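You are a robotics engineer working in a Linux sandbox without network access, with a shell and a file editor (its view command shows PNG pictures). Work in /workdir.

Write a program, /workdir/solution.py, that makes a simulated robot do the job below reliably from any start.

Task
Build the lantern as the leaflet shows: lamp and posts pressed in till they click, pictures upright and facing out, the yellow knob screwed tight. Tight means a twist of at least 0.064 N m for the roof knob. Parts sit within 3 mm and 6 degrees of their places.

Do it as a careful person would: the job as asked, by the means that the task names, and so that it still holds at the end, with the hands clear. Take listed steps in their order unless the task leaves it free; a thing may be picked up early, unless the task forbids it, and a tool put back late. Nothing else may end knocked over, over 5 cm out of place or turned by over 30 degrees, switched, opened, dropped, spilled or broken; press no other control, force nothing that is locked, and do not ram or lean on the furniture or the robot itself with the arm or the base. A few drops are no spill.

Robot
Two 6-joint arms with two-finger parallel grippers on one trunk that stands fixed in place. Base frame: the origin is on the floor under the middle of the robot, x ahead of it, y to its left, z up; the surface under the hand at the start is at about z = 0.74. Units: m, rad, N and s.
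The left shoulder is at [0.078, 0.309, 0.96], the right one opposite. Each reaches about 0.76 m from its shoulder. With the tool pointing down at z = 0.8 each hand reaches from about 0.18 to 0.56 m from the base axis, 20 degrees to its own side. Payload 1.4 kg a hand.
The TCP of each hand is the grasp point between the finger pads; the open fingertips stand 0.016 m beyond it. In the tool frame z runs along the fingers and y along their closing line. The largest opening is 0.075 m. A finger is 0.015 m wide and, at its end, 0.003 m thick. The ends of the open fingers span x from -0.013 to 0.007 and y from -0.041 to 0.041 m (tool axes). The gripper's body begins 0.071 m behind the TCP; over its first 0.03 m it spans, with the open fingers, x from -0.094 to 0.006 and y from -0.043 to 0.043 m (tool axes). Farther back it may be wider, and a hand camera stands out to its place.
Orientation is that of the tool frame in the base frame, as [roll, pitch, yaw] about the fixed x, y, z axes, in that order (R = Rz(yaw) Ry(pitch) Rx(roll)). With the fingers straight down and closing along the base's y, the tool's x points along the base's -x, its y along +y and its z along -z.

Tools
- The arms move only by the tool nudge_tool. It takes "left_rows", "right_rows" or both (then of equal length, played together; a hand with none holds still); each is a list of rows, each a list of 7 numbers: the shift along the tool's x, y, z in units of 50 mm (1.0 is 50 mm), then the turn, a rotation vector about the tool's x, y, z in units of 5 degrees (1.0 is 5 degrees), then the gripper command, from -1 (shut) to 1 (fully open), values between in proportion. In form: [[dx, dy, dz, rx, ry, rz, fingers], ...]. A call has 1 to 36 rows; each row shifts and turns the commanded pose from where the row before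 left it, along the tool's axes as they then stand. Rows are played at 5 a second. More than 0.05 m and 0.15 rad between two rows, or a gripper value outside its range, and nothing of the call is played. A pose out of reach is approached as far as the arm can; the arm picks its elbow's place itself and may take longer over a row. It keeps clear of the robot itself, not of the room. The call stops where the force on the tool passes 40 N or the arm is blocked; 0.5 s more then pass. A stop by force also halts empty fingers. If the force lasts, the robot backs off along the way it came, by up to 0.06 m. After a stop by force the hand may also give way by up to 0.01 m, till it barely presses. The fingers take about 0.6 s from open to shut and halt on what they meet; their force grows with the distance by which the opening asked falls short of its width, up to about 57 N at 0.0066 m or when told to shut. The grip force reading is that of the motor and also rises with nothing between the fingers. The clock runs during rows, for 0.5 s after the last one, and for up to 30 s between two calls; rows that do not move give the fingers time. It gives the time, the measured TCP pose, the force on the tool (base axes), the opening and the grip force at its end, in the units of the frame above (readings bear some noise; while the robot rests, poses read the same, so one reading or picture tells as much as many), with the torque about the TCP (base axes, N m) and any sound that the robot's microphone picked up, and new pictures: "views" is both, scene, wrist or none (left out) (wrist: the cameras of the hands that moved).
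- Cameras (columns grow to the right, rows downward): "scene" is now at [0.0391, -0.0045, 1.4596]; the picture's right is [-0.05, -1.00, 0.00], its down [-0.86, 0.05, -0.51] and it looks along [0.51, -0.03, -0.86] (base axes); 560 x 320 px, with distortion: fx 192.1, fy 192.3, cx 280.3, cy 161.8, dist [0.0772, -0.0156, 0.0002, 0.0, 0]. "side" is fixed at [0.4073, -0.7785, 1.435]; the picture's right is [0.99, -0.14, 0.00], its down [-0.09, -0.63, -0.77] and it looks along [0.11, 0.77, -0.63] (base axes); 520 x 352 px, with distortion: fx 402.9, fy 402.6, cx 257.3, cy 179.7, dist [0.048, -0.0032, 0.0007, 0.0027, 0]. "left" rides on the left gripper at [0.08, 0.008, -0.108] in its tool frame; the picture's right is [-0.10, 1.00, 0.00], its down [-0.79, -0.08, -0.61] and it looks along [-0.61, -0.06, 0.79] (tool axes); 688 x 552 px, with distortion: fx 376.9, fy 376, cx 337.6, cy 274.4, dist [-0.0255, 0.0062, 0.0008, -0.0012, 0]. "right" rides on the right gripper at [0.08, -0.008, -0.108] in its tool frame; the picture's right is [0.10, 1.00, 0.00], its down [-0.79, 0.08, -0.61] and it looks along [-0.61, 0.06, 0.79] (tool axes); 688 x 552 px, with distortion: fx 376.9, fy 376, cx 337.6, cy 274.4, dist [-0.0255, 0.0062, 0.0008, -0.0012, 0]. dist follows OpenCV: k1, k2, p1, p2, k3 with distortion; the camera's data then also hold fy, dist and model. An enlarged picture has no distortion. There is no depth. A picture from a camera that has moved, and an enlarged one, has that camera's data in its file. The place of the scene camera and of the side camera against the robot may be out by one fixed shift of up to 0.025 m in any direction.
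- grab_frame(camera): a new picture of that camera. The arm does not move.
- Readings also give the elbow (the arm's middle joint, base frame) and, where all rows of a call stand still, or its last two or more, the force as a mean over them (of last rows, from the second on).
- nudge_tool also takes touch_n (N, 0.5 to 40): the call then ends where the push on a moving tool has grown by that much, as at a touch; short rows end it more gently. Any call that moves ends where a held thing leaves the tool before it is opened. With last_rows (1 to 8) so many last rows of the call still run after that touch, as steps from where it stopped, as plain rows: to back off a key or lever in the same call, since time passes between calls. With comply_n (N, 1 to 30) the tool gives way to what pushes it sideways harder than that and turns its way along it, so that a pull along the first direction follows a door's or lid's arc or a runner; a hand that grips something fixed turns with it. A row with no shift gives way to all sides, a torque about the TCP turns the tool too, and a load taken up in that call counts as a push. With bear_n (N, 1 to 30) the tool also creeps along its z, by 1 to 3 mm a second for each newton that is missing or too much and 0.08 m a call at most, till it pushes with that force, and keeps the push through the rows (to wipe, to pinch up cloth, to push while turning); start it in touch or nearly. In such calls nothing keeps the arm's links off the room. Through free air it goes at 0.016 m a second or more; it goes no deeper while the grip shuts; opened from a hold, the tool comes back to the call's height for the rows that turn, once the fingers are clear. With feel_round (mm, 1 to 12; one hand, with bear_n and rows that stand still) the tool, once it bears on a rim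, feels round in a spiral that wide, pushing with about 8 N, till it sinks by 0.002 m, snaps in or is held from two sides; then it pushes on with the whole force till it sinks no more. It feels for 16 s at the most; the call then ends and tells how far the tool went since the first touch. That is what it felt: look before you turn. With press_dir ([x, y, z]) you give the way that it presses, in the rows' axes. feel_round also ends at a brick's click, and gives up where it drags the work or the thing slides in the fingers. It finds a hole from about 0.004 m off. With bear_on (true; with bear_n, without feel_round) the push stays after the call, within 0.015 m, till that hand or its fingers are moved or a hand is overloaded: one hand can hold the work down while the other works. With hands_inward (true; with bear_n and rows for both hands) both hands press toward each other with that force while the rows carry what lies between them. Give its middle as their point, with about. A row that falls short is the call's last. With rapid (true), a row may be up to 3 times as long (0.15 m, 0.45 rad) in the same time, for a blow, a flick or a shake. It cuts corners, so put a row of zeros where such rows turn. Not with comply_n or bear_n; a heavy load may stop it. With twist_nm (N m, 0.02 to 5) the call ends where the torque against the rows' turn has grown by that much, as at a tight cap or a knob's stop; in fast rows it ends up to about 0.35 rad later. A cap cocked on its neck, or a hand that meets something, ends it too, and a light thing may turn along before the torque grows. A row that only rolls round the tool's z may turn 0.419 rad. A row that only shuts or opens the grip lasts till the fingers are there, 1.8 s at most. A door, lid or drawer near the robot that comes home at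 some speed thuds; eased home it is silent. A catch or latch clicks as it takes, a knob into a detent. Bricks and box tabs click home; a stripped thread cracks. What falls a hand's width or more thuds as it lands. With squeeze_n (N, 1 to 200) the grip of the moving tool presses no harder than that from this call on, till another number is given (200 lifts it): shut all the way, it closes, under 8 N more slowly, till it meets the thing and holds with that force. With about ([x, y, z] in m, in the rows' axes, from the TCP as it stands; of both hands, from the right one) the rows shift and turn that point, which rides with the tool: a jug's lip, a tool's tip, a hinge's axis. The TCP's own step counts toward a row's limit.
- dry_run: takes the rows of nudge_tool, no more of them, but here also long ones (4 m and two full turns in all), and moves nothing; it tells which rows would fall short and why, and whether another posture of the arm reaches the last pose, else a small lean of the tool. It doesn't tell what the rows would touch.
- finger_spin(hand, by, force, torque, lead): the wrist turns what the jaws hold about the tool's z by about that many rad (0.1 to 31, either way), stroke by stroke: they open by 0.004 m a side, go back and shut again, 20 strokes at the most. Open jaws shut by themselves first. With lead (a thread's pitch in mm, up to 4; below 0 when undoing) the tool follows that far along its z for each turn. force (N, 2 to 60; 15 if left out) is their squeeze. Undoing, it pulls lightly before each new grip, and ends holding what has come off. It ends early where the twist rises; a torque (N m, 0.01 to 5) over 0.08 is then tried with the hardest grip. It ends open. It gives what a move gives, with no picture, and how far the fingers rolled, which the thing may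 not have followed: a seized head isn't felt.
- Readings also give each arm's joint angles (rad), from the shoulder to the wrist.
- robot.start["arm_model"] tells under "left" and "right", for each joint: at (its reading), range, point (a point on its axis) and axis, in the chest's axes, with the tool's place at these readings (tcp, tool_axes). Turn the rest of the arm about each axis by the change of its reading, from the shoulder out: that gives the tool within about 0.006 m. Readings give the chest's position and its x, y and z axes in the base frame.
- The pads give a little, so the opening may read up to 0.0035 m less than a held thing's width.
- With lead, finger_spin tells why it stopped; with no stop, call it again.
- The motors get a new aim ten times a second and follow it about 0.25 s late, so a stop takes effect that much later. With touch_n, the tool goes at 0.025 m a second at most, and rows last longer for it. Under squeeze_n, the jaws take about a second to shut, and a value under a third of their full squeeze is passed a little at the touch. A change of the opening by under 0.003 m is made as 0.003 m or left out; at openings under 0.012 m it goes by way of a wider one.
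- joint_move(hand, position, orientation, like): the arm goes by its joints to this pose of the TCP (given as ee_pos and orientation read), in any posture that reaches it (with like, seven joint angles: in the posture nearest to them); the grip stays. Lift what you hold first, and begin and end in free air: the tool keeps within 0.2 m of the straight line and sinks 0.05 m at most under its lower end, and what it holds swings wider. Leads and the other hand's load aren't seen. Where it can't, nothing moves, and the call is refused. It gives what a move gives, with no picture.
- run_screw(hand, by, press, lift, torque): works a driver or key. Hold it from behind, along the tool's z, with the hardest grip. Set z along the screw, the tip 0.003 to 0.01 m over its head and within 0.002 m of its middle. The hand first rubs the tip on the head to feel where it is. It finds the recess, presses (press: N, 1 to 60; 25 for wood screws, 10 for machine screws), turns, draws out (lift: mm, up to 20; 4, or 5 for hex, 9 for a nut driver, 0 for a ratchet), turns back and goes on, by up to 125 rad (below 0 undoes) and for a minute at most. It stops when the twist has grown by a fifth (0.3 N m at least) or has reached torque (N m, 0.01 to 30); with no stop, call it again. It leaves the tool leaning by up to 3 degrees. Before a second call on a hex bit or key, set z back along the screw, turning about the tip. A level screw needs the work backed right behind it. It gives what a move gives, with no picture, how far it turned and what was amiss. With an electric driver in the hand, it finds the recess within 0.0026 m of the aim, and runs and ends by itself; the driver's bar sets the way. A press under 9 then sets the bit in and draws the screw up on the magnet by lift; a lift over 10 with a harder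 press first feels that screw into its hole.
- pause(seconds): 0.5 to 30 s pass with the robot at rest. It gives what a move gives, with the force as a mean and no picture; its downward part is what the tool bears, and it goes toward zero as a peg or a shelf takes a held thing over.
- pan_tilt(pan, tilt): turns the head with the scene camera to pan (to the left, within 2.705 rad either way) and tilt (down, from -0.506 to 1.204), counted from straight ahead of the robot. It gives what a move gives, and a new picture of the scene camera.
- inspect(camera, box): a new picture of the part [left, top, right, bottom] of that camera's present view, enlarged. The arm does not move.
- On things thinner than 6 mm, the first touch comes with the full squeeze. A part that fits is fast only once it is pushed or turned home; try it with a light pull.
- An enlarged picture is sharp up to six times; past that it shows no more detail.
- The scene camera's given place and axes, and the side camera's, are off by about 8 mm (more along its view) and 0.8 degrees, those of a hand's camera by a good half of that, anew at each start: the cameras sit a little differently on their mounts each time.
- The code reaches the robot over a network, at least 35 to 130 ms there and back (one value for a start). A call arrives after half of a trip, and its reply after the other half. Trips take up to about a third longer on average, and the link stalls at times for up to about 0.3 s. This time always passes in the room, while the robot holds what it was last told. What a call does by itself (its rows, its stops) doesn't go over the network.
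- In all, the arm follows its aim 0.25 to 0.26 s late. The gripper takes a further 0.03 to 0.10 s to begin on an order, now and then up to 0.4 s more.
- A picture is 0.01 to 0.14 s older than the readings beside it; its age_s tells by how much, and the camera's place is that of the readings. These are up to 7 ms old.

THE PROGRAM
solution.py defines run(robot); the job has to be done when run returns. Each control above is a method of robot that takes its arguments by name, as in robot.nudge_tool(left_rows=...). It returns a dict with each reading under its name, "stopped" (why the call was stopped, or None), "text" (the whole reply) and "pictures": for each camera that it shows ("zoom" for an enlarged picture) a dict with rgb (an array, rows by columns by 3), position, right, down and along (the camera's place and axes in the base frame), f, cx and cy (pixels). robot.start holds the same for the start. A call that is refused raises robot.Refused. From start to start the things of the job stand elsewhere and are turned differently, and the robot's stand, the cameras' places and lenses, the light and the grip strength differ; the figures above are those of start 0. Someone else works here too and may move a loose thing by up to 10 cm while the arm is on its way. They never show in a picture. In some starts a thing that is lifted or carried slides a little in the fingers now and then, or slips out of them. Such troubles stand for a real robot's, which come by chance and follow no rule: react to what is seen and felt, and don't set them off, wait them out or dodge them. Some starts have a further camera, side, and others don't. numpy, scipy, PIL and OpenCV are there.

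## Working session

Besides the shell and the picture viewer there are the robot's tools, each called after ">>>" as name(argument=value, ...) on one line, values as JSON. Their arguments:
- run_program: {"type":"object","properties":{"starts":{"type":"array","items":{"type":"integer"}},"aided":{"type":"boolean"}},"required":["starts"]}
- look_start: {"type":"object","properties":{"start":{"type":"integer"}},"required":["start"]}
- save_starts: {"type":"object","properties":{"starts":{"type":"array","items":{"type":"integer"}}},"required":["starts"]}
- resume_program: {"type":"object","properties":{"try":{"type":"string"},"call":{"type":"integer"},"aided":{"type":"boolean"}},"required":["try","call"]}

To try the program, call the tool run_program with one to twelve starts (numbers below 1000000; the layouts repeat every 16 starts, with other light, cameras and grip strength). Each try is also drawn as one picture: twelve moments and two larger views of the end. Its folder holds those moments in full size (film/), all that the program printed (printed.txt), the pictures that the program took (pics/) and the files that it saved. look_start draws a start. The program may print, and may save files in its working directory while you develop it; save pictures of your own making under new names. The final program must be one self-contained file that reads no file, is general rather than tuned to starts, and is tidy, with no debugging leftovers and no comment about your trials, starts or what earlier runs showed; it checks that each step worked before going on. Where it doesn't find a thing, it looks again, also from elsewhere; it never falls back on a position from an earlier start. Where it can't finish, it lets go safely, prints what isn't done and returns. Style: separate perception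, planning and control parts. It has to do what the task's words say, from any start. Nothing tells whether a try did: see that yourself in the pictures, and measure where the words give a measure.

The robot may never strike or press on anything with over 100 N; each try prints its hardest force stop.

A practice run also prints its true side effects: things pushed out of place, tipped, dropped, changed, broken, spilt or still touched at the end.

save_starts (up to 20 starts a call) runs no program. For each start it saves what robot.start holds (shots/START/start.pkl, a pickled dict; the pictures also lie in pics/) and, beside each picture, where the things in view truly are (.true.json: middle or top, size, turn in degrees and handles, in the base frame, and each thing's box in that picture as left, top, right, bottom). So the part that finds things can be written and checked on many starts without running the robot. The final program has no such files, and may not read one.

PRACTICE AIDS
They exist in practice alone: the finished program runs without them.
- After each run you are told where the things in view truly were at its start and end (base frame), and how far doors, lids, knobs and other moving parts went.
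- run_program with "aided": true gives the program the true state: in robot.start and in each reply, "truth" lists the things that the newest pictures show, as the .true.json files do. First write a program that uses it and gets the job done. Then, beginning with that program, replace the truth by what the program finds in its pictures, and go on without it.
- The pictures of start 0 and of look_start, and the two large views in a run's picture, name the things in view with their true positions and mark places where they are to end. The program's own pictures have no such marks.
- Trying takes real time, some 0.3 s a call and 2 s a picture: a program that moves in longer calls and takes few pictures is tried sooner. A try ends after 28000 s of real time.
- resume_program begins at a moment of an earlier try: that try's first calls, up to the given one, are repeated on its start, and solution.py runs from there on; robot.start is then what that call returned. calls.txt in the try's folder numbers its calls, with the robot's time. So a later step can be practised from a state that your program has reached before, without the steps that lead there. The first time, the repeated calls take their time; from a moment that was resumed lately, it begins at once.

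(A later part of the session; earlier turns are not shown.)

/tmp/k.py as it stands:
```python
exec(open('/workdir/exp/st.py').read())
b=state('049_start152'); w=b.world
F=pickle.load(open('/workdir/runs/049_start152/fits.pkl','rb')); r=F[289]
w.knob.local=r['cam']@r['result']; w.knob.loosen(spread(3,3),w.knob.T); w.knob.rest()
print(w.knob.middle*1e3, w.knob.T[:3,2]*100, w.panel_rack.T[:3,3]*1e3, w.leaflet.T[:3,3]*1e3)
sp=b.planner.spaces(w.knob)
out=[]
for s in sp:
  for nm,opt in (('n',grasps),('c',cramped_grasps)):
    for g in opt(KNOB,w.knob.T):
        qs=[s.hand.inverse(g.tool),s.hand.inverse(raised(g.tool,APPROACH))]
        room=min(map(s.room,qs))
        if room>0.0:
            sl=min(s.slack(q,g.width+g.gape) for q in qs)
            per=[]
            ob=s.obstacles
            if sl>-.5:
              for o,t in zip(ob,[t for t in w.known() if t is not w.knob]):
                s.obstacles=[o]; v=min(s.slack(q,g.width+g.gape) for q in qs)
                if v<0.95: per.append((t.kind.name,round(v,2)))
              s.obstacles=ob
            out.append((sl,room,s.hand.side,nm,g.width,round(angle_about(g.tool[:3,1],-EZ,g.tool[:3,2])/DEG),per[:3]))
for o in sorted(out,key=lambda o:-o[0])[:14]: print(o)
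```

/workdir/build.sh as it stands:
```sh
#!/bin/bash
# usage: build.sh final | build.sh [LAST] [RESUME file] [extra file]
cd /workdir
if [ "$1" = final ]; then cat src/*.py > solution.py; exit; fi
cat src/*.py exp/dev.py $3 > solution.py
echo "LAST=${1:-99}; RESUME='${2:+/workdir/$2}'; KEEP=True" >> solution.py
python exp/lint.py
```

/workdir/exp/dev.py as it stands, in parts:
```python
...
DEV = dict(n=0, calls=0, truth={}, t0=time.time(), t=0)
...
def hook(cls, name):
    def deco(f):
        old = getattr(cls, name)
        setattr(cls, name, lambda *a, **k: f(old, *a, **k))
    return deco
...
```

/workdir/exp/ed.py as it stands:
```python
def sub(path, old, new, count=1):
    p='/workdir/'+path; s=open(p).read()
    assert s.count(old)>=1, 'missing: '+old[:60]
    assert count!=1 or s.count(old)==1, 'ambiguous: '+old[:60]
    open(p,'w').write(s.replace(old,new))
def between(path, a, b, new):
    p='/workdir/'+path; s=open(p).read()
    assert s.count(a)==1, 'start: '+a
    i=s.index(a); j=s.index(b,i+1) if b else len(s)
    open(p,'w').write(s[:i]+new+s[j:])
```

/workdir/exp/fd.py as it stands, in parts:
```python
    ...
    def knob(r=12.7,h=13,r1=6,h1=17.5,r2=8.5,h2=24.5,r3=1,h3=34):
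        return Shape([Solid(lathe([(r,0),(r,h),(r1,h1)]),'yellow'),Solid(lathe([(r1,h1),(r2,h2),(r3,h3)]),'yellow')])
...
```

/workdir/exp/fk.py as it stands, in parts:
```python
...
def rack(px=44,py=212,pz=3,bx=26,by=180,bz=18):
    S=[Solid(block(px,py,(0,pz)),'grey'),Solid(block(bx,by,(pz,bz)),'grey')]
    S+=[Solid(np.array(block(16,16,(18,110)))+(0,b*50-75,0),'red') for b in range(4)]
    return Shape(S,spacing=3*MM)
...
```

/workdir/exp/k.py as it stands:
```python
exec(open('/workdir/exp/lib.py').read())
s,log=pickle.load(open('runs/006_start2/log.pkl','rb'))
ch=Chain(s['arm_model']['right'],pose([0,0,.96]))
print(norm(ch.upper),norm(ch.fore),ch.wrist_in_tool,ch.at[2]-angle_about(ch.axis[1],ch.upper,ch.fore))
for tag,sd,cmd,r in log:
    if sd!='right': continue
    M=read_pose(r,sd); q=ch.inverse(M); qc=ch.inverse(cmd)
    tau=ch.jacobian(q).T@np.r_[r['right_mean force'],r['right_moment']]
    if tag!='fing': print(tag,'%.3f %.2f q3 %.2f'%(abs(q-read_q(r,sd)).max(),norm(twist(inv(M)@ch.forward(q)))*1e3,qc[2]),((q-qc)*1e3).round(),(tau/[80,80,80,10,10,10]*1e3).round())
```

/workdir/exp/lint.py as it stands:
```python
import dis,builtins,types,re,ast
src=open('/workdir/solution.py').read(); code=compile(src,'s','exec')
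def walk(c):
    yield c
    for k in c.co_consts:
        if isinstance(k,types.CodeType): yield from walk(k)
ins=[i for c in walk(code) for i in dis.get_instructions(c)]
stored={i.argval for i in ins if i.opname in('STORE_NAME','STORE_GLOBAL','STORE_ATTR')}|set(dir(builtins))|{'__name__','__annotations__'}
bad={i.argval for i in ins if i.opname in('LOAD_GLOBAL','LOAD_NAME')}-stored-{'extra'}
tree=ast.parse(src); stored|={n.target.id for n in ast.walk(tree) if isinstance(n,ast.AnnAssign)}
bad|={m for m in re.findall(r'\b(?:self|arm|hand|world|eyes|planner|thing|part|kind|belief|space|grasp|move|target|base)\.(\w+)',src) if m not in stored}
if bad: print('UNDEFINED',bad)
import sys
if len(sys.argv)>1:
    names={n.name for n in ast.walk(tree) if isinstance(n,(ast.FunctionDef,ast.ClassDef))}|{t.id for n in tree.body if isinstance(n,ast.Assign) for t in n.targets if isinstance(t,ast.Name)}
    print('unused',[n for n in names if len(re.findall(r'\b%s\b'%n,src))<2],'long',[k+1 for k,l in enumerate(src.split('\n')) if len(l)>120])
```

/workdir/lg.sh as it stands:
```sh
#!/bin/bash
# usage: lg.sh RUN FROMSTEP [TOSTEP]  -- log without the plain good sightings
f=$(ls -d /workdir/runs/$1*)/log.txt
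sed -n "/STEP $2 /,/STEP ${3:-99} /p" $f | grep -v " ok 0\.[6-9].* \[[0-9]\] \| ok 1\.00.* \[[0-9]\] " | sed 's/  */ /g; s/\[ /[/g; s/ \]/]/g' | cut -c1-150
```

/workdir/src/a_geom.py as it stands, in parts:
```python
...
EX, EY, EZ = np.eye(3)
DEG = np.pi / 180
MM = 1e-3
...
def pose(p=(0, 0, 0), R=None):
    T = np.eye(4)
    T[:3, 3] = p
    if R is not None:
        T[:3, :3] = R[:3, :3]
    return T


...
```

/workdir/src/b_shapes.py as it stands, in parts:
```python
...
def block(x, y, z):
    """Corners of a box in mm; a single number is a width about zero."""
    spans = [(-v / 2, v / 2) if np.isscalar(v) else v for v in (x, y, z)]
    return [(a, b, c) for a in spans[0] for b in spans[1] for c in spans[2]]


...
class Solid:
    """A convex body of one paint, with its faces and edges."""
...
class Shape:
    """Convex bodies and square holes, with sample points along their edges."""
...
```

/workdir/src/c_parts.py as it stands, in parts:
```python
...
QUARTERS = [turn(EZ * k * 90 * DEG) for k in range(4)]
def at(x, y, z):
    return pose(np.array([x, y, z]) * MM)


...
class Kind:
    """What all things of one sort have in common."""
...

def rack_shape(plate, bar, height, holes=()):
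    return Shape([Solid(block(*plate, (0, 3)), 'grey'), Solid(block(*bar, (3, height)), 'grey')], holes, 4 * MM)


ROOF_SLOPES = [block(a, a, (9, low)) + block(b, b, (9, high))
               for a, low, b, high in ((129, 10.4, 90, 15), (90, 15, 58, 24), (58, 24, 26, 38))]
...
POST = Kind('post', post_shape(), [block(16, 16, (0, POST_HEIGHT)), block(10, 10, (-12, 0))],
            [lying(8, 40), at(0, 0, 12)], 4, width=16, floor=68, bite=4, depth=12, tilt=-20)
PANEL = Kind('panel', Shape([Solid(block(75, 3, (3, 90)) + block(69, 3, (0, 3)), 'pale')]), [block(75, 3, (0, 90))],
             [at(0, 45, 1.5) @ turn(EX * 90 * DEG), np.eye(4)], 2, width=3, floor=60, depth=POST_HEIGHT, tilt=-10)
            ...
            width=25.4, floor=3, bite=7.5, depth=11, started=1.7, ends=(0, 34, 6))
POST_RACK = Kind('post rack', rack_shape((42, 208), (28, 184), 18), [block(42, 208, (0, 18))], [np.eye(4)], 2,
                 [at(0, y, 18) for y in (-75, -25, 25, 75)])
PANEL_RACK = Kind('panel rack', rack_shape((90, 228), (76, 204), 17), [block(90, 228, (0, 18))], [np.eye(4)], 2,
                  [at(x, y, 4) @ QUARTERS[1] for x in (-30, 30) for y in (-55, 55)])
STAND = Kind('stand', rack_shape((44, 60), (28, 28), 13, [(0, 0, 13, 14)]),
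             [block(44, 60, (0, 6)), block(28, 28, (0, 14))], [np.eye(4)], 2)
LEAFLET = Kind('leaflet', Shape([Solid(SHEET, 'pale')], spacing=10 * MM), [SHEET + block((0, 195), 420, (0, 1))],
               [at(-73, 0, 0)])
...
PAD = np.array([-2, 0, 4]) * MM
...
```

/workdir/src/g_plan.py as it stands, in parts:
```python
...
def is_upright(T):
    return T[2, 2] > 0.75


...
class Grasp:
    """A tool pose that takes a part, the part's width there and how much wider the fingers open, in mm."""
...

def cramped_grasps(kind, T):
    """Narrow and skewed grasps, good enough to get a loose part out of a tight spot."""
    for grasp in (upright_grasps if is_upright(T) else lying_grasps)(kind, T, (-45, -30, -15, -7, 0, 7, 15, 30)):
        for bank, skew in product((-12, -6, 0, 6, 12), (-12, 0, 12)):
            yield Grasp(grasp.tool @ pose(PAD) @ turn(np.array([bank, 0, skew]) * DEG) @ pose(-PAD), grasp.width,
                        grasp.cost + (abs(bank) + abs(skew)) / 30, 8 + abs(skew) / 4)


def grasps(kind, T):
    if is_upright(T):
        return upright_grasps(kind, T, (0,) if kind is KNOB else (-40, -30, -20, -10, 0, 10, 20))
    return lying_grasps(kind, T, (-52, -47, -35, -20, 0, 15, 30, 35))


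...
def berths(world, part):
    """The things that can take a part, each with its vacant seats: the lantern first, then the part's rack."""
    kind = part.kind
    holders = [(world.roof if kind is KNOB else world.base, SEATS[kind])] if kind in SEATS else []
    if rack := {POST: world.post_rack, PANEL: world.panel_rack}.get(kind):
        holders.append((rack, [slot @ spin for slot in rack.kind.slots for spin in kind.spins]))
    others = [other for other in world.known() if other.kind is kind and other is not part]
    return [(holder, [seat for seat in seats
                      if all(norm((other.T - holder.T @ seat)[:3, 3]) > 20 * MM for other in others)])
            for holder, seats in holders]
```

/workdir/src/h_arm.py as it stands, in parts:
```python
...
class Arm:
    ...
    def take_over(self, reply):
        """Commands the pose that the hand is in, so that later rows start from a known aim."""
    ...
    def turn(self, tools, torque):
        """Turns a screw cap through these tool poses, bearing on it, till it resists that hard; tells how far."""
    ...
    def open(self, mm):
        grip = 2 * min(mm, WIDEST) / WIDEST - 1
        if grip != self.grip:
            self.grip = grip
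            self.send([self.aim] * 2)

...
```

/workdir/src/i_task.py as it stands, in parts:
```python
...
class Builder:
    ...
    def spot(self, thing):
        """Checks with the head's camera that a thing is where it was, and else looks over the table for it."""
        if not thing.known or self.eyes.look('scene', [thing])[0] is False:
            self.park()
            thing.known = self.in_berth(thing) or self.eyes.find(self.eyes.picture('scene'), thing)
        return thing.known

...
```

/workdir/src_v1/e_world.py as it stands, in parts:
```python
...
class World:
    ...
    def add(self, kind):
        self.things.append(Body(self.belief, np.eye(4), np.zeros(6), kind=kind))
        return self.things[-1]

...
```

```bash
cd /workdir && cat > /tmp/e4.py <<'EOF'
exec(open('/workdir/exp/ed.py').read())
between('src/g_plan.py','def cramped_grasps','def grasps(','''def cramped_grasps(kind, T):
    """Narrow, skewed and shallow grasps, good enough to get a loose part out of a tight spot."""
    for grasp in (upright_grasps if is_upright(T) else lying_grasps)(kind, T, (-45, -30, -15, -7, 0, 7, 15, 30)):
        for bank, skew, short in product(range(-18, 19, 6), (-12, 0, 12), (0, 3.5)):
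            swerve = pose(PAD) @ turn(np.array([bank, 0, skew]) * DEG) @ pose(-PAD - EZ * short * MM)
            yield Grasp(grasp.tool @ swerve, grasp.width, grasp.cost + (abs(bank) + abs(skew)) / 30 + short / 10,
                        8 + abs(skew) / 4)


''')
sub('src/c_parts.py', """POST_RACK = Kind('post rack', rack_shape((42, 208), (28, 184), 18), [block(42, 208, (0, 18))], [np.eye(4)], 2,
                 [at(0, y, 18) for y in (-75, -25, 25, 75)])
PANEL_RACK = Kind('panel rack', rack_shape((90, 228), (76, 204), 17), [block(90, 228, (0, 18))], [np.eye(4)], 2,
                  [at(x, y, 4) @ QUARTERS[1] for x in (-30, 30) for y in (-55, 55)])
STAND = Kind('stand', rack_shape((44, 60), (28, 28), 13, [(0, 0, 13, 14)]),
             [block(44, 60, (0, 6)), block(28, 28, (0, 14))], [np.eye(4)], 2)
""", """POST_RACK = rack('post rack', (42, 208), (28, 184), 18, [at(0, y, 18) for y in (-75, -25, 25, 75)])
PANEL_RACK = rack('panel rack', (90, 228), (76, 204), 17,
                  [at(x, y, 4) @ QUARTERS[1] for x in (-30, 30) for y in (-55, 55)])
STAND = rack('stand', (44, 60), (28, 28), 13, holes=[(0, 0, 13, 14)])
""")
between('src/c_parts.py','def rack_shape','ROOF_SLOPES = [','''def rack(name, plate, bar, height, slots=(), holes=()):
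    """A grey bar on a plate that is screwed to the table."""
    shape = Shape([Solid(block(*plate, (0, 3)), 'grey'), Solid(block(*bar, (3, height)), 'grey')], holes, 4 * MM)
    return Kind(name, shape, [block(*plate, (0, 6)), block(*np.add(bar, 2), (0, height + 1))], [np.eye(4)], 2, slots)


''')
sub('src/g_plan.py', """    if rack := {POST: world.post_rack, PANEL: world.panel_rack}.get(kind):
        holders.append((rack, [slot @ spin for slot in rack.kind.slots for spin in kind.spins]))
""", """    if store := {POST: world.post_rack, PANEL: world.panel_rack}.get(kind):
        holders.append((store, [slot @ spin for slot in store.kind.slots for spin in kind.spins]))
""")
sub('src/c_parts.py',"def rack(name","def rack_kind(name"); sub('src/c_parts.py',"= rack('","= rack_kind('",0)
sub('src/c_parts.py',"""17,
                  [at(x""","""17,
                       [at(x""")
sub('src/g_plan.py',"store","rack",0)
EOF
python /tmp/e4.py; git diff --stat 2>/dev/null; diff src_044/g_plan.py src/g_plan.py | head -60; python /tmp/k.py | head -6;  time python exp/drop_mc.py 14 20 15
```

```text
127c127
< def upright_grasps(kind, T):
---
> def upright_grasps(kind, T, tilts):
129c129
<     for k, tilt in product(range(sides), (0,) if kind is KNOB else (-40, -30, -20, -10, 0, 10, 20)):
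---
>     for k, tilt in product(range(sides), tilts):
132c132
<         aside = (8 + 0.4 * tilt) * MM * (kind is PANEL) - R @ PAD @ side * (kind is not KNOB)
---
>         aside = (8 + 0.4 * tilt) * MM * (kind is PANEL) - R @ PAD @ side * (kind is not KNOB or tilt != 0)
137c137
< def lying_grasps(kind, T, tilts=(-52, -47, -35, -20, 0, 15, 30, 35)):
---
> def lying_grasps(kind, T, tilts):
154,158c154,159
<     """Narrow and skewed grasps, good enough to get a loose part out of a tight spot."""
<     for grasp in upright_grasps(kind, T) if is_upright(T) else lying_grasps(kind, T, (-45, -30, -15, -7, 0, 7, 15, 30)):
<         for bank, skew in product((-12, -6, 0, 6, 12), (-12, 0, 12)):
<             yield Grasp(grasp.tool @ pose(PAD) @ turn(np.array([bank, 0, skew]) * DEG) @ pose(-PAD), grasp.width,
<                         grasp.cost + (abs(bank) + abs(skew)) / 30, 8 + abs(skew) / 4)
---
>     """Narrow, skewed and shallow grasps, good enough to get a loose part out of a tight spot."""
>     for grasp in (upright_grasps if is_upright(T) else lying_grasps)(kind, T, (-45, -30, -15, -7, 0, 7, 15, 30)):
>         for bank, skew, short in product(range(-18, 19, 6), (-12, 0, 12), (0, 3.5)):
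>             swerve = pose(PAD) @ turn(np.array([bank, 0, skew]) * DEG) @ pose(-PAD - EZ * short * MM)
>             yield Grasp(grasp.tool @ swerve, grasp.width, grasp.cost + (abs(bank) + abs(skew)) / 30 + short / 10,
>                         8 + abs(skew) / 4)
162c163,165
<     return upright_grasps(kind, T) if is_upright(T) else lying_grasps(kind, T)
---
>     if is_upright(T):
>         return upright_grasps(kind, T, (0,) if kind is KNOB else (-40, -30, -20, -10, 0, 10, 20))
>     return lying_grasps(kind, T, (-52, -47, -35, -20, 0, 15, 30, 35))
391,392c394,395
<     """The tool pose that turns an upright knob about its axis."""
<     return pose(apply(knob.T, EZ * (KNOB.floor * MM + FINGER_END[0, 2])), rot(EZ * (yaw + np.pi)) @ DOWN)
---
>     """The tool pose that turns an upright knob about its axis, with the fingertips well clear of the roof."""
>     return pose(apply(knob.T, EZ * (6.5 * MM + FINGER_END[0, 2])), rot(EZ * (yaw + np.pi)) @ DOWN)
435c438,439
<         return self.part.known and self.height() < self.entry - self.part.kind.started * MM and self.aside() < 3 * MM
---
>         sunk = self.height() < self.entry - self.part.kind.started * MM and self.aside() < 3 * MM
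>         return self.part.known and (sunk or self.part.clicked and self.aside() < 40 * MM)
[ 533.9 -173.1  752.3] [-76.7 -64.2   0. ] [ 477.3 -234.   739.9] [614.   20.3 739.8]
(1.714767674572567, 0.8706031441211007, 'right', 'c', 25.4, -45, [])
(1.6706491300251152, 0.6529462118917789, 'right', 'c', 25.4, -30, [])
(1.6646229504817889, 0.4237666926162778, 'right', 'c', 25.4, -16, [])
(1.6025879673852765, 0.8924908538703082, 'right', 'c', 25.4, -46, [])
(1.59476042545189, 0.7027084663993349, 'right', 'c', 25.4, -32, [])
start155 [ 238. -122.] base gap 7 NOWAY 20s
start155 [251. -99.] base gap 9 NOWAY 20s
2 of 40
real	2m50.397s
user	5m25.203s
sys	0m0.164s
```

```bash
cd /workdir && ls runs/049_start149/state_* && ./build.sh 5 runs/049_start149/state_39.pkl
```

```text
runs/049_start149/state_38.pkl
runs/049_start149/state_39.pkl
```

>>> resume_program(try="049_start149", call=39, aided=true)

```text
start 149: the program ran to its end; ended at 220 s after 81 calls; force stops 0; side effects: none; picture: runs/050_start149/film.png
truly, at the start (base frame, m): lantern base middle [0.447, -0.018, 0.753], turned -25.0 degrees; picture panel middle [0.45, -0.18, 0.789], turned -90.0 degrees; picture panel middle [0.51, -0.18, 0.789], turned -90.0 degrees; picture panel middle [0.45, -0.29, 0.789], turned -90.0 degrees; picture panel middle [0.51, -0.29, 0.789], turned -90.0 degrees; lantern roof middle [0.317, -0.261, 0.772], turned 121.0 degrees; corner post middle [0.48, 0.295, 0.798], turned -90.0 degrees; corner post middle [0.48, 0.245, 0.798], turned -90.0 degrees; corner post middle [0.48, 0.195, 0.798], turned -90.0 degrees; corner post middle [0.48, 0.145, 0.798], turned -90.0 degrees; candle lamp middle [0.318, 0.328, 0.758], turned 127.0 degrees;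 roof knob middle [0.553, 0.22, 0.752], turned 58.0 degrees; cap block middle [0.37, -0.78, 0.755], turned -90.0 degrees
truly, at the end (base frame, m): lantern base middle [0.279, -0.064, 0.753], turned 92.0 degrees; picture panel middle [0.45, -0.18, 0.789], turned -90.0 degrees; picture panel middle [0.51, -0.18, 0.789], turned -90.0 degrees; picture panel middle [0.45, -0.29, 0.789], turned -90.0 degrees; picture panel middle [0.51, -0.29, 0.789], turned -90.0 degrees; lantern roof middle [0.317, -0.261, 0.772], turned 121.0 degrees; corner post middle [0.48, 0.295, 0.798], turned -90.0 degrees; corner post middle [0.48, 0.245, 0.798], turned -90.0 degrees; corner post middle [0.48, 0.195, 0.798], turned -90.0 degrees; corner post middle [0.48, 0.145, 0.798], turned -90.0 degrees; candle lamp middle [0.279, -0.064, 0.783], turned -177.0 degrees; roof knob middle [0.553, 0.22, 0.752], turned 58.0 degrees; leaflet middle [0.731, -0.057, 0.873], turned -100.0 degrees
Setback: the lamp is not where it was
END real 191s cpu 8s
```

```bash
cd /workdir && ./lg.sh 050_start149 3 4 | cut -c1-150 | head -40; cat > exp/x_lost.py <<'EOF'
@hook(Builder, 'fit_knob')
def _(old, self):
    if not DEV.get('pre'):
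        DEV['pre'] = 1
        for a in self.arms.values(): a.take_over(self.robot.pause(seconds=0.5)); a.grip = 0.3
        self.world.knob.known = False
    return old(self)
EOF
./build.sh 99 runs/049_start152/state_512.pkl exp/x_lost.py
```

```text
[39] STEP 3 the lamp real 52s
[46] v006 left lamp NOT SEEN 0.00/0 [] [0. 0. 0.] [-0. 0. -0.]
[47] v007 left lamp NOT SEEN 0.00/0 [] [0. 0. 0.] [-0. 0. 0.]
[49] v008 find left lamp 1.00/40 [373.9 247.5 765.] yaw 138 tilt 34
[49] SETBACK the lamp is not where it was
[57] PLAN lamp from [373.8 247. 764.5] left w38 c=1.1 tilt -34 yaw -37 -> [448.5 -23.7 765.8] 0.3s
[61] settle [1.9] [1.6 -1.2 2.3] [-0.1 -0.2 -0.1]
[63] settle [0.4] [-0.5 0.4 -0.7] [-0.2 -0. 0.3]
[66] closed 37.0 
[68] v016 left lamp NOT SEEN 0.68/21 [] [-0. -0.1 0.1] [-0. -0.2 0.1]
[69] v017 left lamp NOT SEEN 0.68/22 [] [0. -0.1 0.1] [-0.1 -0.7 0.3]
[69] hold w 37.0 [0. 0. -0. -0. 0. -0.] [False]
[71] v018 left lamp ok 1.00/31 [0, 0, 0] [0.1 0.1 0.] [0.3 -0.3 -0.]
[71] watch [-0.9 -0.5 21.3 0. 0.3 0.] aside 1.0
[77] settle [1.2 1.9 0.7 1.3 1.8 0.8] [0.8 -0.1 0.9] [0.1 -0.2 0.2]
[78] v020 left lamp ok 0.97/30 [0, 0, 0] [0. 0. 0.] [0. 0. -0.]
[78] watch [0.8 0.2 12.7 0.1 0.2 0.] aside 0.7
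[80] push 3 [-0.4 0.8 -5.8]
[81] v022 left lamp ok 1.00/31 [0, 0, 0] [0. 0.1 -0.2] [0. 0.2 -0.]
[81] watch [-0.3 -0.3 1.6 0.2 0.2 0.2] aside 0.3
[82] push 6 [-0.9 -0.7 -1.3]
[83] push 12 [-0.8 -0.1 -0.6]
[84] push 17 [-0.4 1.1 -0.8]
[85] >> nudge_tool ['heard: snap']
[85] push 22 [-1. 0.3 -1.4]
[89] left True True [-0. 0. 0.3 0. -0.1 0.]
[89] STEP 4 the base real 134s
```

>>> resume_program(try="049_start152", call=585, aided=true)

```text
start 152: the program ran to its end; ended at 1749 s after 203 calls; force stops 0; side effects: none; picture: runs/051_start152/film.png
truly, at the start (base frame, m): lantern base middle [0.329, -0.02, 0.753], turned 112.0 degrees; picture panel middle [0.45, -0.18, 0.789], turned -90.0 degrees; picture panel middle [0.51, -0.18, 0.789], turned -90.0 degrees; picture panel middle [0.45, -0.29, 0.789], turned -90.0 degrees; picture panel middle [0.51, -0.29, 0.789], turned -90.0 degrees; lantern roof middle [0.301, -0.24, 0.772], turned -48.0 degrees; corner post middle [0.48, 0.295, 0.798], turned -90.0 degrees; corner post middle [0.48, 0.245, 0.798], turned -90.0 degrees; corner post middle [0.48, 0.195, 0.798], turned -90.0 degrees; corner post middle [0.48, 0.145, 0.798], turned -90.0 degrees; candle lamp middle [0.48, 0.034, 0.758], turned -94.0 degrees; roof knob middle [0.478, -0.061, 0.752], turned 3.0 degrees; cap block middle [0.37, -0.78, 0.755], turned -90.0 degrees; leaflet middle [0.709, 0.004, 0.873], turned -99.0 degrees
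truly, at the end (base frame, m): lantern base middle [0.282, -0.067, 0.753], turned -89.0 degrees; picture panel middle [0.239, -0.067, 0.811], turned -89.0 degrees; picture panel middle [0.281, -0.025, 0.811], turned -179.0 degrees; picture panel middle [0.282, -0.109, 0.811], turned 1.0 degrees; picture panel middle [0.323, -0.067, 0.811], turned 91.0 degrees; lantern roof middle [0.282, -0.067, 0.883], turned 91.0 degrees; corner post middle [0.324, -0.109, 0.806], turned -179.0 degrees; corner post middle [0.24, -0.11, 0.806], turned -179.0 degrees; corner post middle [0.323, -0.025, 0.806], turned -179.0 degrees; corner post middle [0.239, -0.026, 0.806], turned -180.0 degrees; candle lamp middle [0.282, -0.067, 0.783], turned 90.0 degrees; roof knob middle [0.282, -0.067, 0.921], turned -138.0 degrees; cap block middle [0.37, -0.78, 0.755], turned -90.0 degrees
END real 1850s cpu 36s
```

```bash
cd /workdir && ./lg.sh 051_start152 14 | cut -c1-150 | head -24; rm -rf src_051; cp -r src src_051; ./build.sh; tail -1 solution.py; ls runs | tail -3
```

```text
[512] STEP 14 the knob real 1064s
[518] v001 find scene knob 0.77/99 [533.7 -172.9 752.1] yaw 39 tilt 108
[520] PLAN knob from [534.9 -173.4 750.6] right w25 c=3.7 tilt -11 yaw 50 -> [336. -339.6 752.3] STAGE 23.4s
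[525] settle [1.8 0.8] [0.1 0.8 1.3] [-0.3 -0.1 -0.8]
[527] settle [0.8] [-0.3 -0.8 -0.3] [-0.2 0.1 -0.2]
[530] closed 24.8 
[532] v006 right knob ok 0.95/140 [1, 1, 1] [-0.2 -0.4 0.2] [0.2 0.2 0.6]
[532] hold w 24.8 [0.3 -0.2 -0.2 -0.5 -0. -0.5] [True]
[534] v007 right knob ok 0.99/151 [0, 0, 0] [0. -0.1 0.3] [-0.6 -1.3 -0.2]
[534] hold w 24.8 [0.1 0.1 -0.1 0.6 -0.1 0.2] [True]
[535] settle [2.] [-2. 0. -0.4] [-0. 0.2 0.2]
[542] PLAN knob from [325.8 -353.4 752.5] right w25 c=0.8 tilt 29 yaw -120 -> [340. -510. 740.] 0.8s
[547] settle [1.8] [-1.7 -0.2 -1.4] [-0.4 0.9 0.3]
[549] settle [0.5] [0.2 0.3 0.2] [0. 0.3 0.1]
[552] closed 24.8 
[554] v013 right knob ok 0.92/123 [0, 0, 0] [-0. 0. 0.6] [0. -0.1 0.]
[554] hold w 24.8 [0.1 -0. -0.2 -0.1 0.1 -0.1] [True]
[556] v014 right knob ok 0.70/94 [1, 0, 1] [0.1 0.5 -0.] [0.3 -0.1 0.]
[556] hold w 24.8 [0.1 -0. -0.1 -0.1 0.2 -0.] [True]
[557] settle [1.4] [0.1 1.8 -0.5] [0.2 -0. -0.]
[565] PLAN knob from [338.1 -510.1 757.2] right w25 c=1.5 tilt 0 yaw -88 -> [278.2 -67.5 904.9] 0.2s
[569] settle [0.2] [0.2 -0. -0.7] [-0.1 -0.1 0.2]
[572] settle [1.3 1.] [-0.9 -0.6 0.5] [0.1 0.1 -0.1]
[575] closed 24.5 
LAST=99; RESUME=''; KEEP=True
049_start159
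050_start149
051_start152
```

>>> run_program(starts=[160,161,162,163,164,165,166,167,168,170,173,174])

```text
start 160: the program ran to its end; ended at 1454 s after 643 calls; force stops 0; side effects: none; picture: runs/052_start160/film.png
truly, at the start (base frame, m): lantern base middle [0.39, -0.094, 0.753], turned 53.0 degrees; picture panel middle [0.5, -0.28, 0.789], turned -90.0 degrees; picture panel middle [0.56, -0.28, 0.789], turned -90.0 degrees; picture panel middle [0.5, -0.39, 0.789], turned -90.0 degrees; picture panel middle [0.56, -0.39, 0.789], turned -90.0 degrees; lantern roof middle [0.356, -0.31, 0.772], turned -94.0 degrees; corner post middle [0.53, 0.195, 0.798], turned -90.0 degrees; corner post middle [0.53, 0.145, 0.798], turned -90.0 degrees; corner post middle [0.53, 0.095, 0.798], turned -90.0 degrees; corner post middle [0.53, 0.045, 0.798], turned -90.0 degrees; candle lamp middle [0.374, 0.146, 0.758], turned -130.0 degrees; roof knob middle [0.608, 0.269, 0.752], turned 148.0 degrees; leaflet middle [0.73, -0.107, 0.873], turned -74.0 degrees
truly, at the end (base frame, m): lantern base middle [0.313, -0.1, 0.753], turned 91.0 degrees; picture panel middle [0.27, -0.1, 0.811], turned -89.0 degrees; picture panel middle [0.313, -0.058, 0.811], turned -179.0 degrees; picture panel middle [0.313, -0.142, 0.811], turned 1.0 degrees; picture panel middle [0.355, -0.099, 0.811], turned 91.0 degrees; lantern roof middle [0.313, -0.1, 0.883], turned -89.0 degrees; corner post middle [0.355, -0.141, 0.806], turned -180.0 degrees; corner post middle [0.271, -0.142, 0.806], turned -179.0 degrees; corner post middle [0.354, -0.057, 0.806], turned -179.0 degrees; corner post middle [0.27, -0.058, 0.806], turned -180.0 degrees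; candle lamp middle [0.313, -0.1, 0.783], turned -180.0 degrees; roof knob middle [0.313, -0.1, 0.921], turned 136.0 degrees
Setback: the lamp is not where it was
END real 1813s cpu 66s

start 161: the program ran to its end; ended at 1579 s after 690 calls; force stops 0; side effects: none; picture: runs/052_start161/film.png
truly, at the start (base frame, m): lantern base middle [0.391, 0.0, 0.753], turned 72.0 degrees; picture panel middle [0.45, -0.18, 0.789], turned -90.0 degrees; picture panel middle [0.51, -0.18, 0.789], turned -90.0 degrees; picture panel middle [0.45, -0.29, 0.789], turned -90.0 degrees; picture panel middle [0.51, -0.29, 0.789], turned -90.0 degrees; lantern roof middle [0.321, -0.195, 0.772], turned 72.0 degrees; corner post middle [0.48, 0.295, 0.798], turned -90.0 degrees; corner post middle [0.48, 0.245, 0.798], turned -90.0 degrees; corner post middle [0.48, 0.195, 0.798], turned -90.0 degrees; corner post middle [0.48, 0.145, 0.798], turned -90.0 degrees; candle lamp middle [0.417, 0.344, 0.758], turned -90.0 degrees; roof knob middle [0.547, 0.167, 0.752], turned 44.0 degrees; leaflet middle [0.695, -0.129, 0.873], turned -76.0 degrees
truly, at the end (base frame, m): lantern base middle [0.29, -0.065, 0.753], turned -178.0 degrees; picture panel middle [0.289, -0.023, 0.811], turned -178.0 degrees; picture panel middle [0.332, -0.063, 0.811], turned 92.0 degrees; picture panel middle [0.248, -0.066, 0.811], turned -88.0 degrees; picture panel middle [0.292, -0.107, 0.811], turned 2.0 degrees; lantern roof middle [0.291, -0.065, 0.883], turned 92.0 degrees; corner post middle [0.334, -0.105, 0.806], turned -178.0 degrees; corner post middle [0.25, -0.108, 0.806], turned -178.0 degrees; corner post middle [0.331, -0.021, 0.806], turned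 -178.0 degrees; corner post middle [0.247, -0.024, 0.806], turned -178.0 degrees; candle lamp middle [0.29, -0.065, 0.783], turned -89.0 degrees; roof knob middle [0.291, -0.065, 0.921], turned -151.0 degrees; cap block middle [0.37, -0.78, 0.755], turned -90.0 degrees
Setback: the lamp is not where it was
Setback: the right arm was stopped: stopped in row 6 (right hand): the held thing left the tool; the commanded pose is now the measured one
END real 1939s cpu 74s

start 162: the program ran to its end; ended at 1470 s after 646 calls; force stops 0; side effects: none; picture: runs/052_start162/film.png
truly, at the start (base frame, m): lantern base middle [0.345, -0.028, 0.753], turned -36.0 degrees; picture panel middle [0.45, -0.18, 0.789], turned -90.0 degrees; picture panel middle [0.51, -0.18, 0.789], turned -90.0 degrees; picture panel middle [0.45, -0.29, 0.789], turned -90.0 degrees; picture panel middle [0.51, -0.29, 0.789], turned -90.0 degrees; lantern roof middle [0.337, -0.291, 0.772], turned -97.0 degrees; corner post middle [0.48, 0.295, 0.798], turned -90.0 degrees; corner post middle [0.48, 0.245, 0.798], turned -90.0 degrees; corner post middle [0.48, 0.195, 0.798], turned -90.0 degrees; corner post middle [0.48, 0.145, 0.798], turned -90.0 degrees; candle lamp middle [0.487, 0.035, 0.758], turned 89.0 degrees; roof knob middle [0.587, 0.259, 0.752], turned 145.0 degrees; leaflet middle [0.708, -0.124, 0.873], turned -76.0 degrees
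truly, at the end (base frame, m): lantern base middle [0.272, -0.07, 0.753], turned -90.0 degrees; picture panel middle [0.23, -0.07, 0.811], turned -90.0 degrees; picture panel middle [0.273, -0.028, 0.811], turned 180.0 degrees; picture panel middle [0.272, -0.112, 0.811], turned -1.0 degrees; picture panel middle [0.314, -0.071, 0.811], turned 89.0 degrees; lantern roof middle [0.273, -0.07, 0.883], turned 0.0 degrees; corner post middle [0.314, -0.112, 0.806], turned 180.0 degrees; corner post middle [0.23, -0.112, 0.806], turned 180.0 degrees; corner post middle [0.315, -0.028, 0.806], turned 180.0 degrees; corner post middle [0.231, -0.028, 0.806], turned 180.0 degrees; candle lamp middle [0.272, -0.07, 0.783], turned 90.0 degrees; roof knob middle [0.273, -0.07, 0.921], turned -16.0 degrees; cap block middle [0.37, -0.78, 0.755], turned -90.0 degrees
END real 1891s cpu 68s

start 163: the program ran to its end; ended at 1524 s after 669 calls; force stops 0; side effects: none; picture: runs/052_start163/film.png
truly, at the start (base frame, m): lantern base middle [0.367, 0.247, 0.753], turned -93.0 degrees; picture panel middle [0.45, -0.28, 0.789], turned -90.0 degrees; picture panel middle [0.51, -0.28, 0.789], turned -90.0 degrees; picture panel middle [0.45, -0.39, 0.789], turned -90.0 degrees; picture panel middle [0.51, -0.39, 0.789], turned -90.0 degrees; lantern roof middle [0.32, -0.219, 0.772], turned -103.0 degrees; corner post middle [0.48, 0.195, 0.798], turned -90.0 degrees; corner post middle [0.48, 0.145, 0.798], turned -90.0 degrees; corner post middle [0.48, 0.095, 0.798], turned -90.0 degrees; corner post middle [0.48, 0.045, 0.798], turned -90.0 degrees; candle lamp middle [0.498, -0.096, 0.758], turned -29.0 degrees; roof knob middle [0.573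, 0.2, 0.752], turned 122.0 degrees
truly, at the end (base frame, m): lantern base middle [0.28, -0.07, 0.753], turned 89.0 degrees; picture panel middle [0.238, -0.07, 0.811], turned -91.0 degrees; picture panel middle [0.281, -0.028, 0.811], turned 179.0 degrees; picture panel middle [0.28, -0.112, 0.811], turned -1.0 degrees; picture panel middle [0.322, -0.071, 0.811], turned 89.0 degrees; lantern roof middle [0.28, -0.07, 0.883], turned -91.0 degrees; corner post middle [0.322, -0.112, 0.806], turned 179.0 degrees; corner post middle [0.238, -0.111, 0.806], turned 180.0 degrees; corner post middle [0.323, -0.029, 0.806], turned 179.0 degrees; corner post middle [0.239, -0.027, 0.806], turned 179.0 degrees; candle lamp middle [0.28, -0.07, 0.783], turned -90.0 degrees; roof knob middle [0.28, -0.07, 0.921], turned -92.0 degrees
END real 1893s cpu 64s

start 164: the program ran to its end; ended at 1646 s after 709 calls; force stops 0; side effects: none; picture: runs/052_start164/film.png
truly, at the start (base frame, m): lantern base middle [0.463, -0.048, 0.753], turned -108.0 degrees; picture panel middle [0.45, -0.23, 0.789], turned -90.0 degrees; picture panel middle [0.51, -0.23, 0.789], turned -90.0 degrees; picture panel middle [0.45, -0.34, 0.789], turned -90.0 degrees; picture panel middle [0.51, -0.34, 0.789], turned -90.0 degrees; lantern roof middle [0.297, -0.314, 0.772], turned -150.0 degrees; corner post middle [0.48, 0.245, 0.798], turned -90.0 degrees; corner post middle [0.48, 0.195, 0.798], turned -90.0 degrees; corner post middle [0.48, 0.145, 0.798], turned -90.0 degrees; corner post middle [0.48, 0.095, 0.798], turned -90.0 degrees; candle lamp middle [0.374, 0.312, 0.758], turned 142.0 degrees; roof knob middle [0.282, -0.07, 0.752], turned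 -121.0 degrees; leaflet middle [0.698, 0.043, 0.873], turned -79.0 degrees
truly, at the end (base frame, m): lantern base middle [0.282, -0.065, 0.753], turned 0.0 degrees; picture panel middle [0.24, -0.066, 0.811], turned -90.0 degrees; picture panel middle [0.281, -0.024, 0.811], turned -180.0 degrees; picture panel middle [0.282, -0.107, 0.811], turned 0.0 degrees; picture panel middle [0.324, -0.065, 0.811], turned 90.0 degrees; lantern roof middle [0.282, -0.065, 0.883], turned 0.0 degrees; corner post middle [0.324, -0.107, 0.806], turned -179.0 degrees; corner post middle [0.24, -0.108, 0.806], turned -179.0 degrees; corner post middle [0.324, -0.023, 0.806], turned -180.0 degrees; corner post middle [0.24, -0.024, 0.806], turned -179.0 degrees; candle lamp middle [0.282, -0.065, 0.783], turned -90.0 degrees; roof knob middle [0.282, -0.065, 0.921], turned -117.0 degrees
Setback: a part was moved while the arms were being checked
Setback: the right arm was stopped: stopped in row 33 (right hand): the held thing left the tool; the commanded pose is now the measured one
END real 2085s cpu 81s

start 165: the program ran to its end; ended at 1461 s after 646 calls; force stops 0; side effects: none; picture: runs/052_start165/film.png
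truly, at the start (base frame, m): lantern base middle [0.447, -0.018, 0.753], turned -25.0 degrees; picture panel middle [0.45, -0.18, 0.789], turned -90.0 degrees; picture panel middle [0.51, -0.18, 0.789], turned -90.0 degrees; picture panel middle [0.45, -0.29, 0.789], turned -90.0 degrees; picture panel middle [0.51, -0.29, 0.789], turned -90.0 degrees; lantern roof middle [0.317, -0.261, 0.772], turned 121.0 degrees; corner post middle [0.48, 0.295, 0.798], turned -90.0 degrees; corner post middle [0.48, 0.245, 0.798], turned -90.0 degrees; corner post middle [0.48, 0.195, 0.798], turned -90.0 degrees; corner post middle [0.48, 0.145, 0.798], turned -90.0 degrees; candle lamp middle [0.319, 0.328, 0.758], turned 127.0 degrees; roof knob middle [0.553, 0.22, 0.752], turned 58.0 degrees
truly, at the end (base frame, m): lantern base middle [0.278, -0.065, 0.753], turned 91.0 degrees; picture panel middle [0.277, -0.022, 0.811], turned -179.0 degrees; picture panel middle [0.32, -0.064, 0.811], turned 91.0 degrees; picture panel middle [0.236, -0.065, 0.811], turned -89.0 degrees; picture panel middle [0.279, -0.107, 0.811], turned 1.0 degrees; lantern roof middle [0.279, -0.065, 0.883], turned -179.0 degrees; corner post middle [0.321, -0.106, 0.806], turned -179.0 degrees; corner post middle [0.237, -0.108, 0.806], turned -179.0 degrees; corner post middle [0.319, -0.022, 0.806], turned -179.0 degrees; corner post middle [0.235, -0.024, 0.806], turned -179.0 degrees; candle lamp middle [0.278, -0.065, 0.783], turned -89.0 degrees; roof knob middle [0.279, -0.065, 0.921], turned -132.0 degrees; cap block middle [0.37, -0.78, 0.755], turned -90.0 degrees
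Setback: the right arm was stopped: stopped in row 7 (right hand): the held thing left the tool; the commanded pose is now the measured one
END real 1880s cpu 63s

start 166: the program ran to its end; ended at 1638 s after 721 calls; force stops 0; side effects: none; picture: runs/052_start166/film.png
truly, at the start (base frame, m): lantern base middle [0.489, -0.047, 0.753], turned -81.0 degrees; picture panel middle [0.5, -0.23, 0.789], turned -90.0 degrees; picture panel middle [0.56, -0.23, 0.789], turned -90.0 degrees; picture panel middle [0.5, -0.34, 0.789], turned -90.0 degrees; picture panel middle [0.56, -0.34, 0.789], turned -90.0 degrees; lantern roof middle [0.361, -0.308, 0.772], turned 60.0 degrees; corner post middle [0.53, 0.245, 0.798], turned -90.0 degrees; corner post middle [0.53, 0.195, 0.798], turned -90.0 degrees; corner post middle [0.53, 0.145, 0.798], turned -90.0 degrees; corner post middle [0.53, 0.095, 0.798], turned -90.0 degrees; candle lamp middle [0.353, 0.312, 0.758], turned -111.0 degrees; roof knob middle [0.331, -0.109, 0.752], turned -93.0 degrees
truly, at the end (base frame, m): lantern base middle [0.309, -0.098, 0.753], turned 179.0 degrees; picture panel middle [0.267, -0.097, 0.811], turned -91.0 degrees; picture panel middle [0.309, -0.056, 0.811], turned 179.0 degrees; picture panel middle [0.308, -0.14, 0.811], turned -1.0 degrees; picture panel middle [0.351, -0.098, 0.811], turned 89.0 degrees; lantern roof middle [0.309, -0.098, 0.883], turned -1.0 degrees; corner post middle [0.35, -0.14, 0.806], turned 179.0 degrees; corner post middle [0.266, -0.139, 0.806], turned 178.0 degrees; corner post middle [0.351, -0.056, 0.806], turned 180.0 degrees; corner post middle [0.267, -0.055, 0.806], turned 179.0 degrees;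 roof knob middle [0.309, -0.098, 0.921], turned 168.0 degrees
END real 2033s cpu 70s

start 167: the program ran to its end; ended at 1515 s after 665 calls; force stops 0; side effects: none; picture: runs/052_start167/film.png
truly, at the start (base frame, m): lantern base middle [0.422, -0.003, 0.753], turned -107.0 degrees; picture panel middle [0.45, -0.18, 0.789], turned -90.0 degrees; picture panel middle [0.51, -0.18, 0.789], turned -90.0 degrees; picture panel middle [0.45, -0.29, 0.789], turned -90.0 degrees; picture panel middle [0.51, -0.29, 0.789], turned -90.0 degrees; lantern roof middle [0.339, -0.241, 0.772], turned 157.0 degrees; corner post middle [0.48, 0.295, 0.798], turned -90.0 degrees; corner post middle [0.48, 0.245, 0.798], turned -90.0 degrees; corner post middle [0.48, 0.195, 0.798], turned -90.0 degrees; corner post middle [0.48, 0.145, 0.798], turned -90.0 degrees; candle lamp middle [0.489, 0.383, 0.758], turned -135.0 degrees; roof knob middle [0.536, 0.079, 0.752], turned 80.0 degrees
truly, at the end (base frame, m): lantern base middle [0.289, -0.075, 0.753], turned 179.0 degrees; picture panel middle [0.247, -0.074, 0.811], turned -91.0 degrees; picture panel middle [0.29, -0.033, 0.811], turned 179.0 degrees; picture panel middle [0.288, -0.117, 0.811], turned -1.0 degrees; picture panel middle [0.331, -0.076, 0.811], turned 89.0 degrees; lantern roof middle [0.289, -0.075, 0.883], turned 89.0 degrees; corner post middle [0.33, -0.118, 0.806], turned 179.0 degrees; corner post middle [0.246, -0.116, 0.806], turned 179.0 degrees; corner post middle [0.331, -0.034, 0.806], turned 179.0 degrees; corner post middle [0.247, -0.032, 0.806], turned 179.0 degrees; candle lamp middle [0.289, -0.075, 0.783], turned 89.0 degrees; roof knob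 middle [0.289, -0.075, 0.921], turned 35.0 degrees; cap block middle [0.37, -0.78, 0.755], turned -90.0 degrees
END real 1938s cpu 65s

start 168: the program ran to its end; ended at 1524 s after 656 calls; force stops 0; side effects: none; picture: runs/052_start168/film.png
truly, at the start (base frame, m): lantern base middle [0.329, -0.02, 0.753], turned 112.0 degrees; picture panel middle [0.45, -0.18, 0.789], turned -90.0 degrees; picture panel middle [0.51, -0.18, 0.789], turned -90.0 degrees; picture panel middle [0.45, -0.29, 0.789], turned -90.0 degrees; picture panel middle [0.51, -0.29, 0.789], turned -90.0 degrees; lantern roof middle [0.3, -0.24, 0.772], turned -48.0 degrees; corner post middle [0.48, 0.295, 0.798], turned -90.0 degrees; corner post middle [0.48, 0.245, 0.798], turned -90.0 degrees; corner post middle [0.48, 0.195, 0.798], turned -90.0 degrees; corner post middle [0.48, 0.145, 0.798], turned -90.0 degrees; candle lamp middle [0.48, 0.034, 0.758], turned -94.0 degrees; roof knob middle [0.478, -0.061, 0.752], turned 3.0 degrees
truly, at the end (base frame, m): lantern base middle [0.281, -0.068, 0.753], turned -90.0 degrees; picture panel middle [0.239, -0.068, 0.811], turned -90.0 degrees; picture panel middle [0.281, -0.026, 0.811], turned -180.0 degrees; picture panel middle [0.281, -0.11, 0.811], turned 0.0 degrees; picture panel middle [0.324, -0.068, 0.811], turned 90.0 degrees; lantern roof middle [0.282, -0.068, 0.883], turned 90.0 degrees; corner post middle [0.323, -0.11, 0.806], turned -180.0 degrees; corner post middle [0.239, -0.11, 0.806], turned -180.0 degrees; corner post middle [0.323, -0.026, 0.806], turned -180.0 degrees; corner post middle [0.239, -0.026, 0.806], turned -180.0 degrees; candle lamp middle [0.281, -0.068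, 0.783], turned 89.0 degrees; roof knob middle [0.282, -0.068, 0.921], turned -85.0 degrees; cap block middle [0.37, -0.78, 0.755], turned -90.0 degrees
END real 1926s cpu 72s

start 170: the program ran to its end; ended at 1524 s after 654 calls; force stops 0; side effects: none; picture: runs/052_start170/film.png
truly, at the start (base frame, m): lantern base middle [0.383, -0.105, 0.753], turned 32.0 degrees; picture panel middle [0.5, -0.23, 0.789], turned -90.0 degrees; picture panel middle [0.56, -0.23, 0.789], turned -90.0 degrees; picture panel middle [0.5, -0.34, 0.789], turned -90.0 degrees; picture panel middle [0.56, -0.34, 0.789], turned -90.0 degrees; lantern roof middle [0.362, -0.361, 0.772], turned 134.0 degrees; corner post middle [0.53, 0.245, 0.798], turned -90.0 degrees; corner post middle [0.53, 0.195, 0.798], turned -90.0 degrees; corner post middle [0.53, 0.145, 0.798], turned -90.0 degrees; corner post middle [0.53, 0.095, 0.798], turned -90.0 degrees; candle lamp middle [0.566, 0.017, 0.758], turned 177.0 degrees; roof knob middle [0.404, 0.228, 0.752], turned 44.0 degrees; cap block middle [0.42, -0.83, 0.755], turned -90.0 degrees
truly, at the end (base frame, m): lantern base middle [0.304, -0.081, 0.753], turned -90.0 degrees; picture panel middle [0.261, -0.081, 0.811], turned -90.0 degrees; picture panel middle [0.304, -0.039, 0.811], turned 180.0 degrees; picture panel middle [0.304, -0.123, 0.811], turned 0.0 degrees; picture panel middle [0.346, -0.081, 0.811], turned 90.0 degrees; lantern roof middle [0.304, -0.081, 0.883], turned 90.0 degrees; corner post middle [0.346, -0.123, 0.806], turned 179.0 degrees; corner post middle [0.262, -0.123, 0.806], turned -179.0 degrees; corner post middle [0.346, -0.039, 0.806], turned -180.0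 degrees; corner post middle [0.262, -0.039, 0.806], turned 180.0 degrees; candle lamp middle [0.304, -0.081, 0.783], turned 0.0 degrees; roof knob middle [0.304, -0.081, 0.921], turned -5.0 degrees
END real 1949s cpu 62s

start 173: the program ran to its end; ended at 1474 s after 637 calls; force stops 0; side effects: none; picture: runs/052_start173/film.png
truly, at the start (base frame, m): lantern base middle [0.383, -0.08, 0.753], turned 161.0 degrees; picture panel middle [0.45, -0.28, 0.789], turned -90.0 degrees; picture panel middle [0.51, -0.28, 0.789], turned -90.0 degrees; picture panel middle [0.45, -0.39, 0.789], turned -90.0 degrees; picture panel middle [0.51, -0.39, 0.789], turned -90.0 degrees; lantern roof middle [0.286, -0.352, 0.772], turned 168.0 degrees; corner post middle [0.48, 0.195, 0.798], turned -90.0 degrees; corner post middle [0.48, 0.145, 0.798], turned -90.0 degrees; corner post middle [0.48, 0.095, 0.798], turned -90.0 degrees; corner post middle [0.48, 0.045, 0.798], turned -90.0 degrees; candle lamp middle [0.253, -0.192, 0.758], turned -81.0 degrees; roof knob middle [0.305, 0.107, 0.752], turned -14.0 degrees; leaflet middle [0.674, -0.184, 0.873], turned -82.0 degrees
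truly, at the end (base frame, m): lantern base middle [0.29, -0.073, 0.753], turned 177.0 degrees; picture panel middle [0.248, -0.071, 0.811], turned -93.0 degrees; picture panel middle [0.292, -0.031, 0.811], turned 177.0 degrees; picture panel middle [0.288, -0.115, 0.811], turned -3.0 degrees; picture panel middle [0.332, -0.075, 0.811], turned 87.0 degrees; lantern roof middle [0.29, -0.073, 0.883], turned -3.0 degrees; corner post middle [0.33, -0.117, 0.806], turned 177.0 degrees; corner post middle [0.246, -0.113, 0.806], turned 177.0 degrees; corner post middle [0.334, -0.033, 0.806], turned 177.0 degrees; corner post middle [0.25, -0.029, 0.806], turned 177.0 degrees; candle lamp middle [0.29, -0.073, 0.783], turned 177.0 degrees; roof knob middle [0.29, -0.073, 0.921], turned -83.0 degrees
END real 1882s cpu 67s

start 174: the program ran to its end; ended at 1496 s after 650 calls; force stops 0; side effects: none; picture: runs/052_start174/film.png
truly, at the start (base frame, m): lantern base middle [0.311, 0.011, 0.753], turned -161.0 degrees; picture panel middle [0.45, -0.13, 0.789], turned -90.0 degrees; picture panel middle [0.51, -0.13, 0.789], turned -90.0 degrees; picture panel middle [0.45, -0.24, 0.789], turned -90.0 degrees; picture panel middle [0.51, -0.24, 0.789], turned -90.0 degrees; lantern roof middle [0.309, -0.231, 0.772], turned -114.0 degrees; corner post middle [0.48, 0.345, 0.798], turned -90.0 degrees; corner post middle [0.48, 0.295, 0.798], turned -90.0 degrees; corner post middle [0.48, 0.245, 0.798], turned -90.0 degrees; corner post middle [0.48, 0.195, 0.798], turned -90.0 degrees; candle lamp middle [0.531, 0.287, 0.758], turned 47.0 degrees; roof knob middle [0.242, 0.135, 0.752], turned -54.0 degrees; cap block middle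 [0.37, -0.73, 0.755], turned -90.0 degrees
truly, at the end (base frame, m): lantern base middle [0.299, -0.087, 0.753], turned -43.0 degrees; picture panel middle [0.328, -0.056, 0.811], turned 137.0 degrees; picture panel middle [0.27, -0.117, 0.811], turned -43.0 degrees; picture panel middle [0.268, -0.058, 0.811], turned -133.0 degrees; picture panel middle [0.33, -0.115, 0.811], turned 47.0 degrees; lantern roof middle [0.299, -0.087, 0.883], turned -132.0 degrees; corner post middle [0.301, -0.146, 0.806], turned -133.0 degrees; corner post middle [0.239, -0.089, 0.806], turned 138.0 degrees; corner post middle [0.358, -0.084, 0.806], turned -132.0 degrees; corner post middle [0.297, -0.027, 0.806], turned -132.0 degrees; candle lamp middle [0.299, -0.087, 0.783], turned 47.0 degrees; roof knob middle [0.299, -0.087, 0.921], turned -12.0 degrees; cap block middle [0.37, -0.73, 0.755], turned -90.0 degrees
END real 1878s cpu 91s
```

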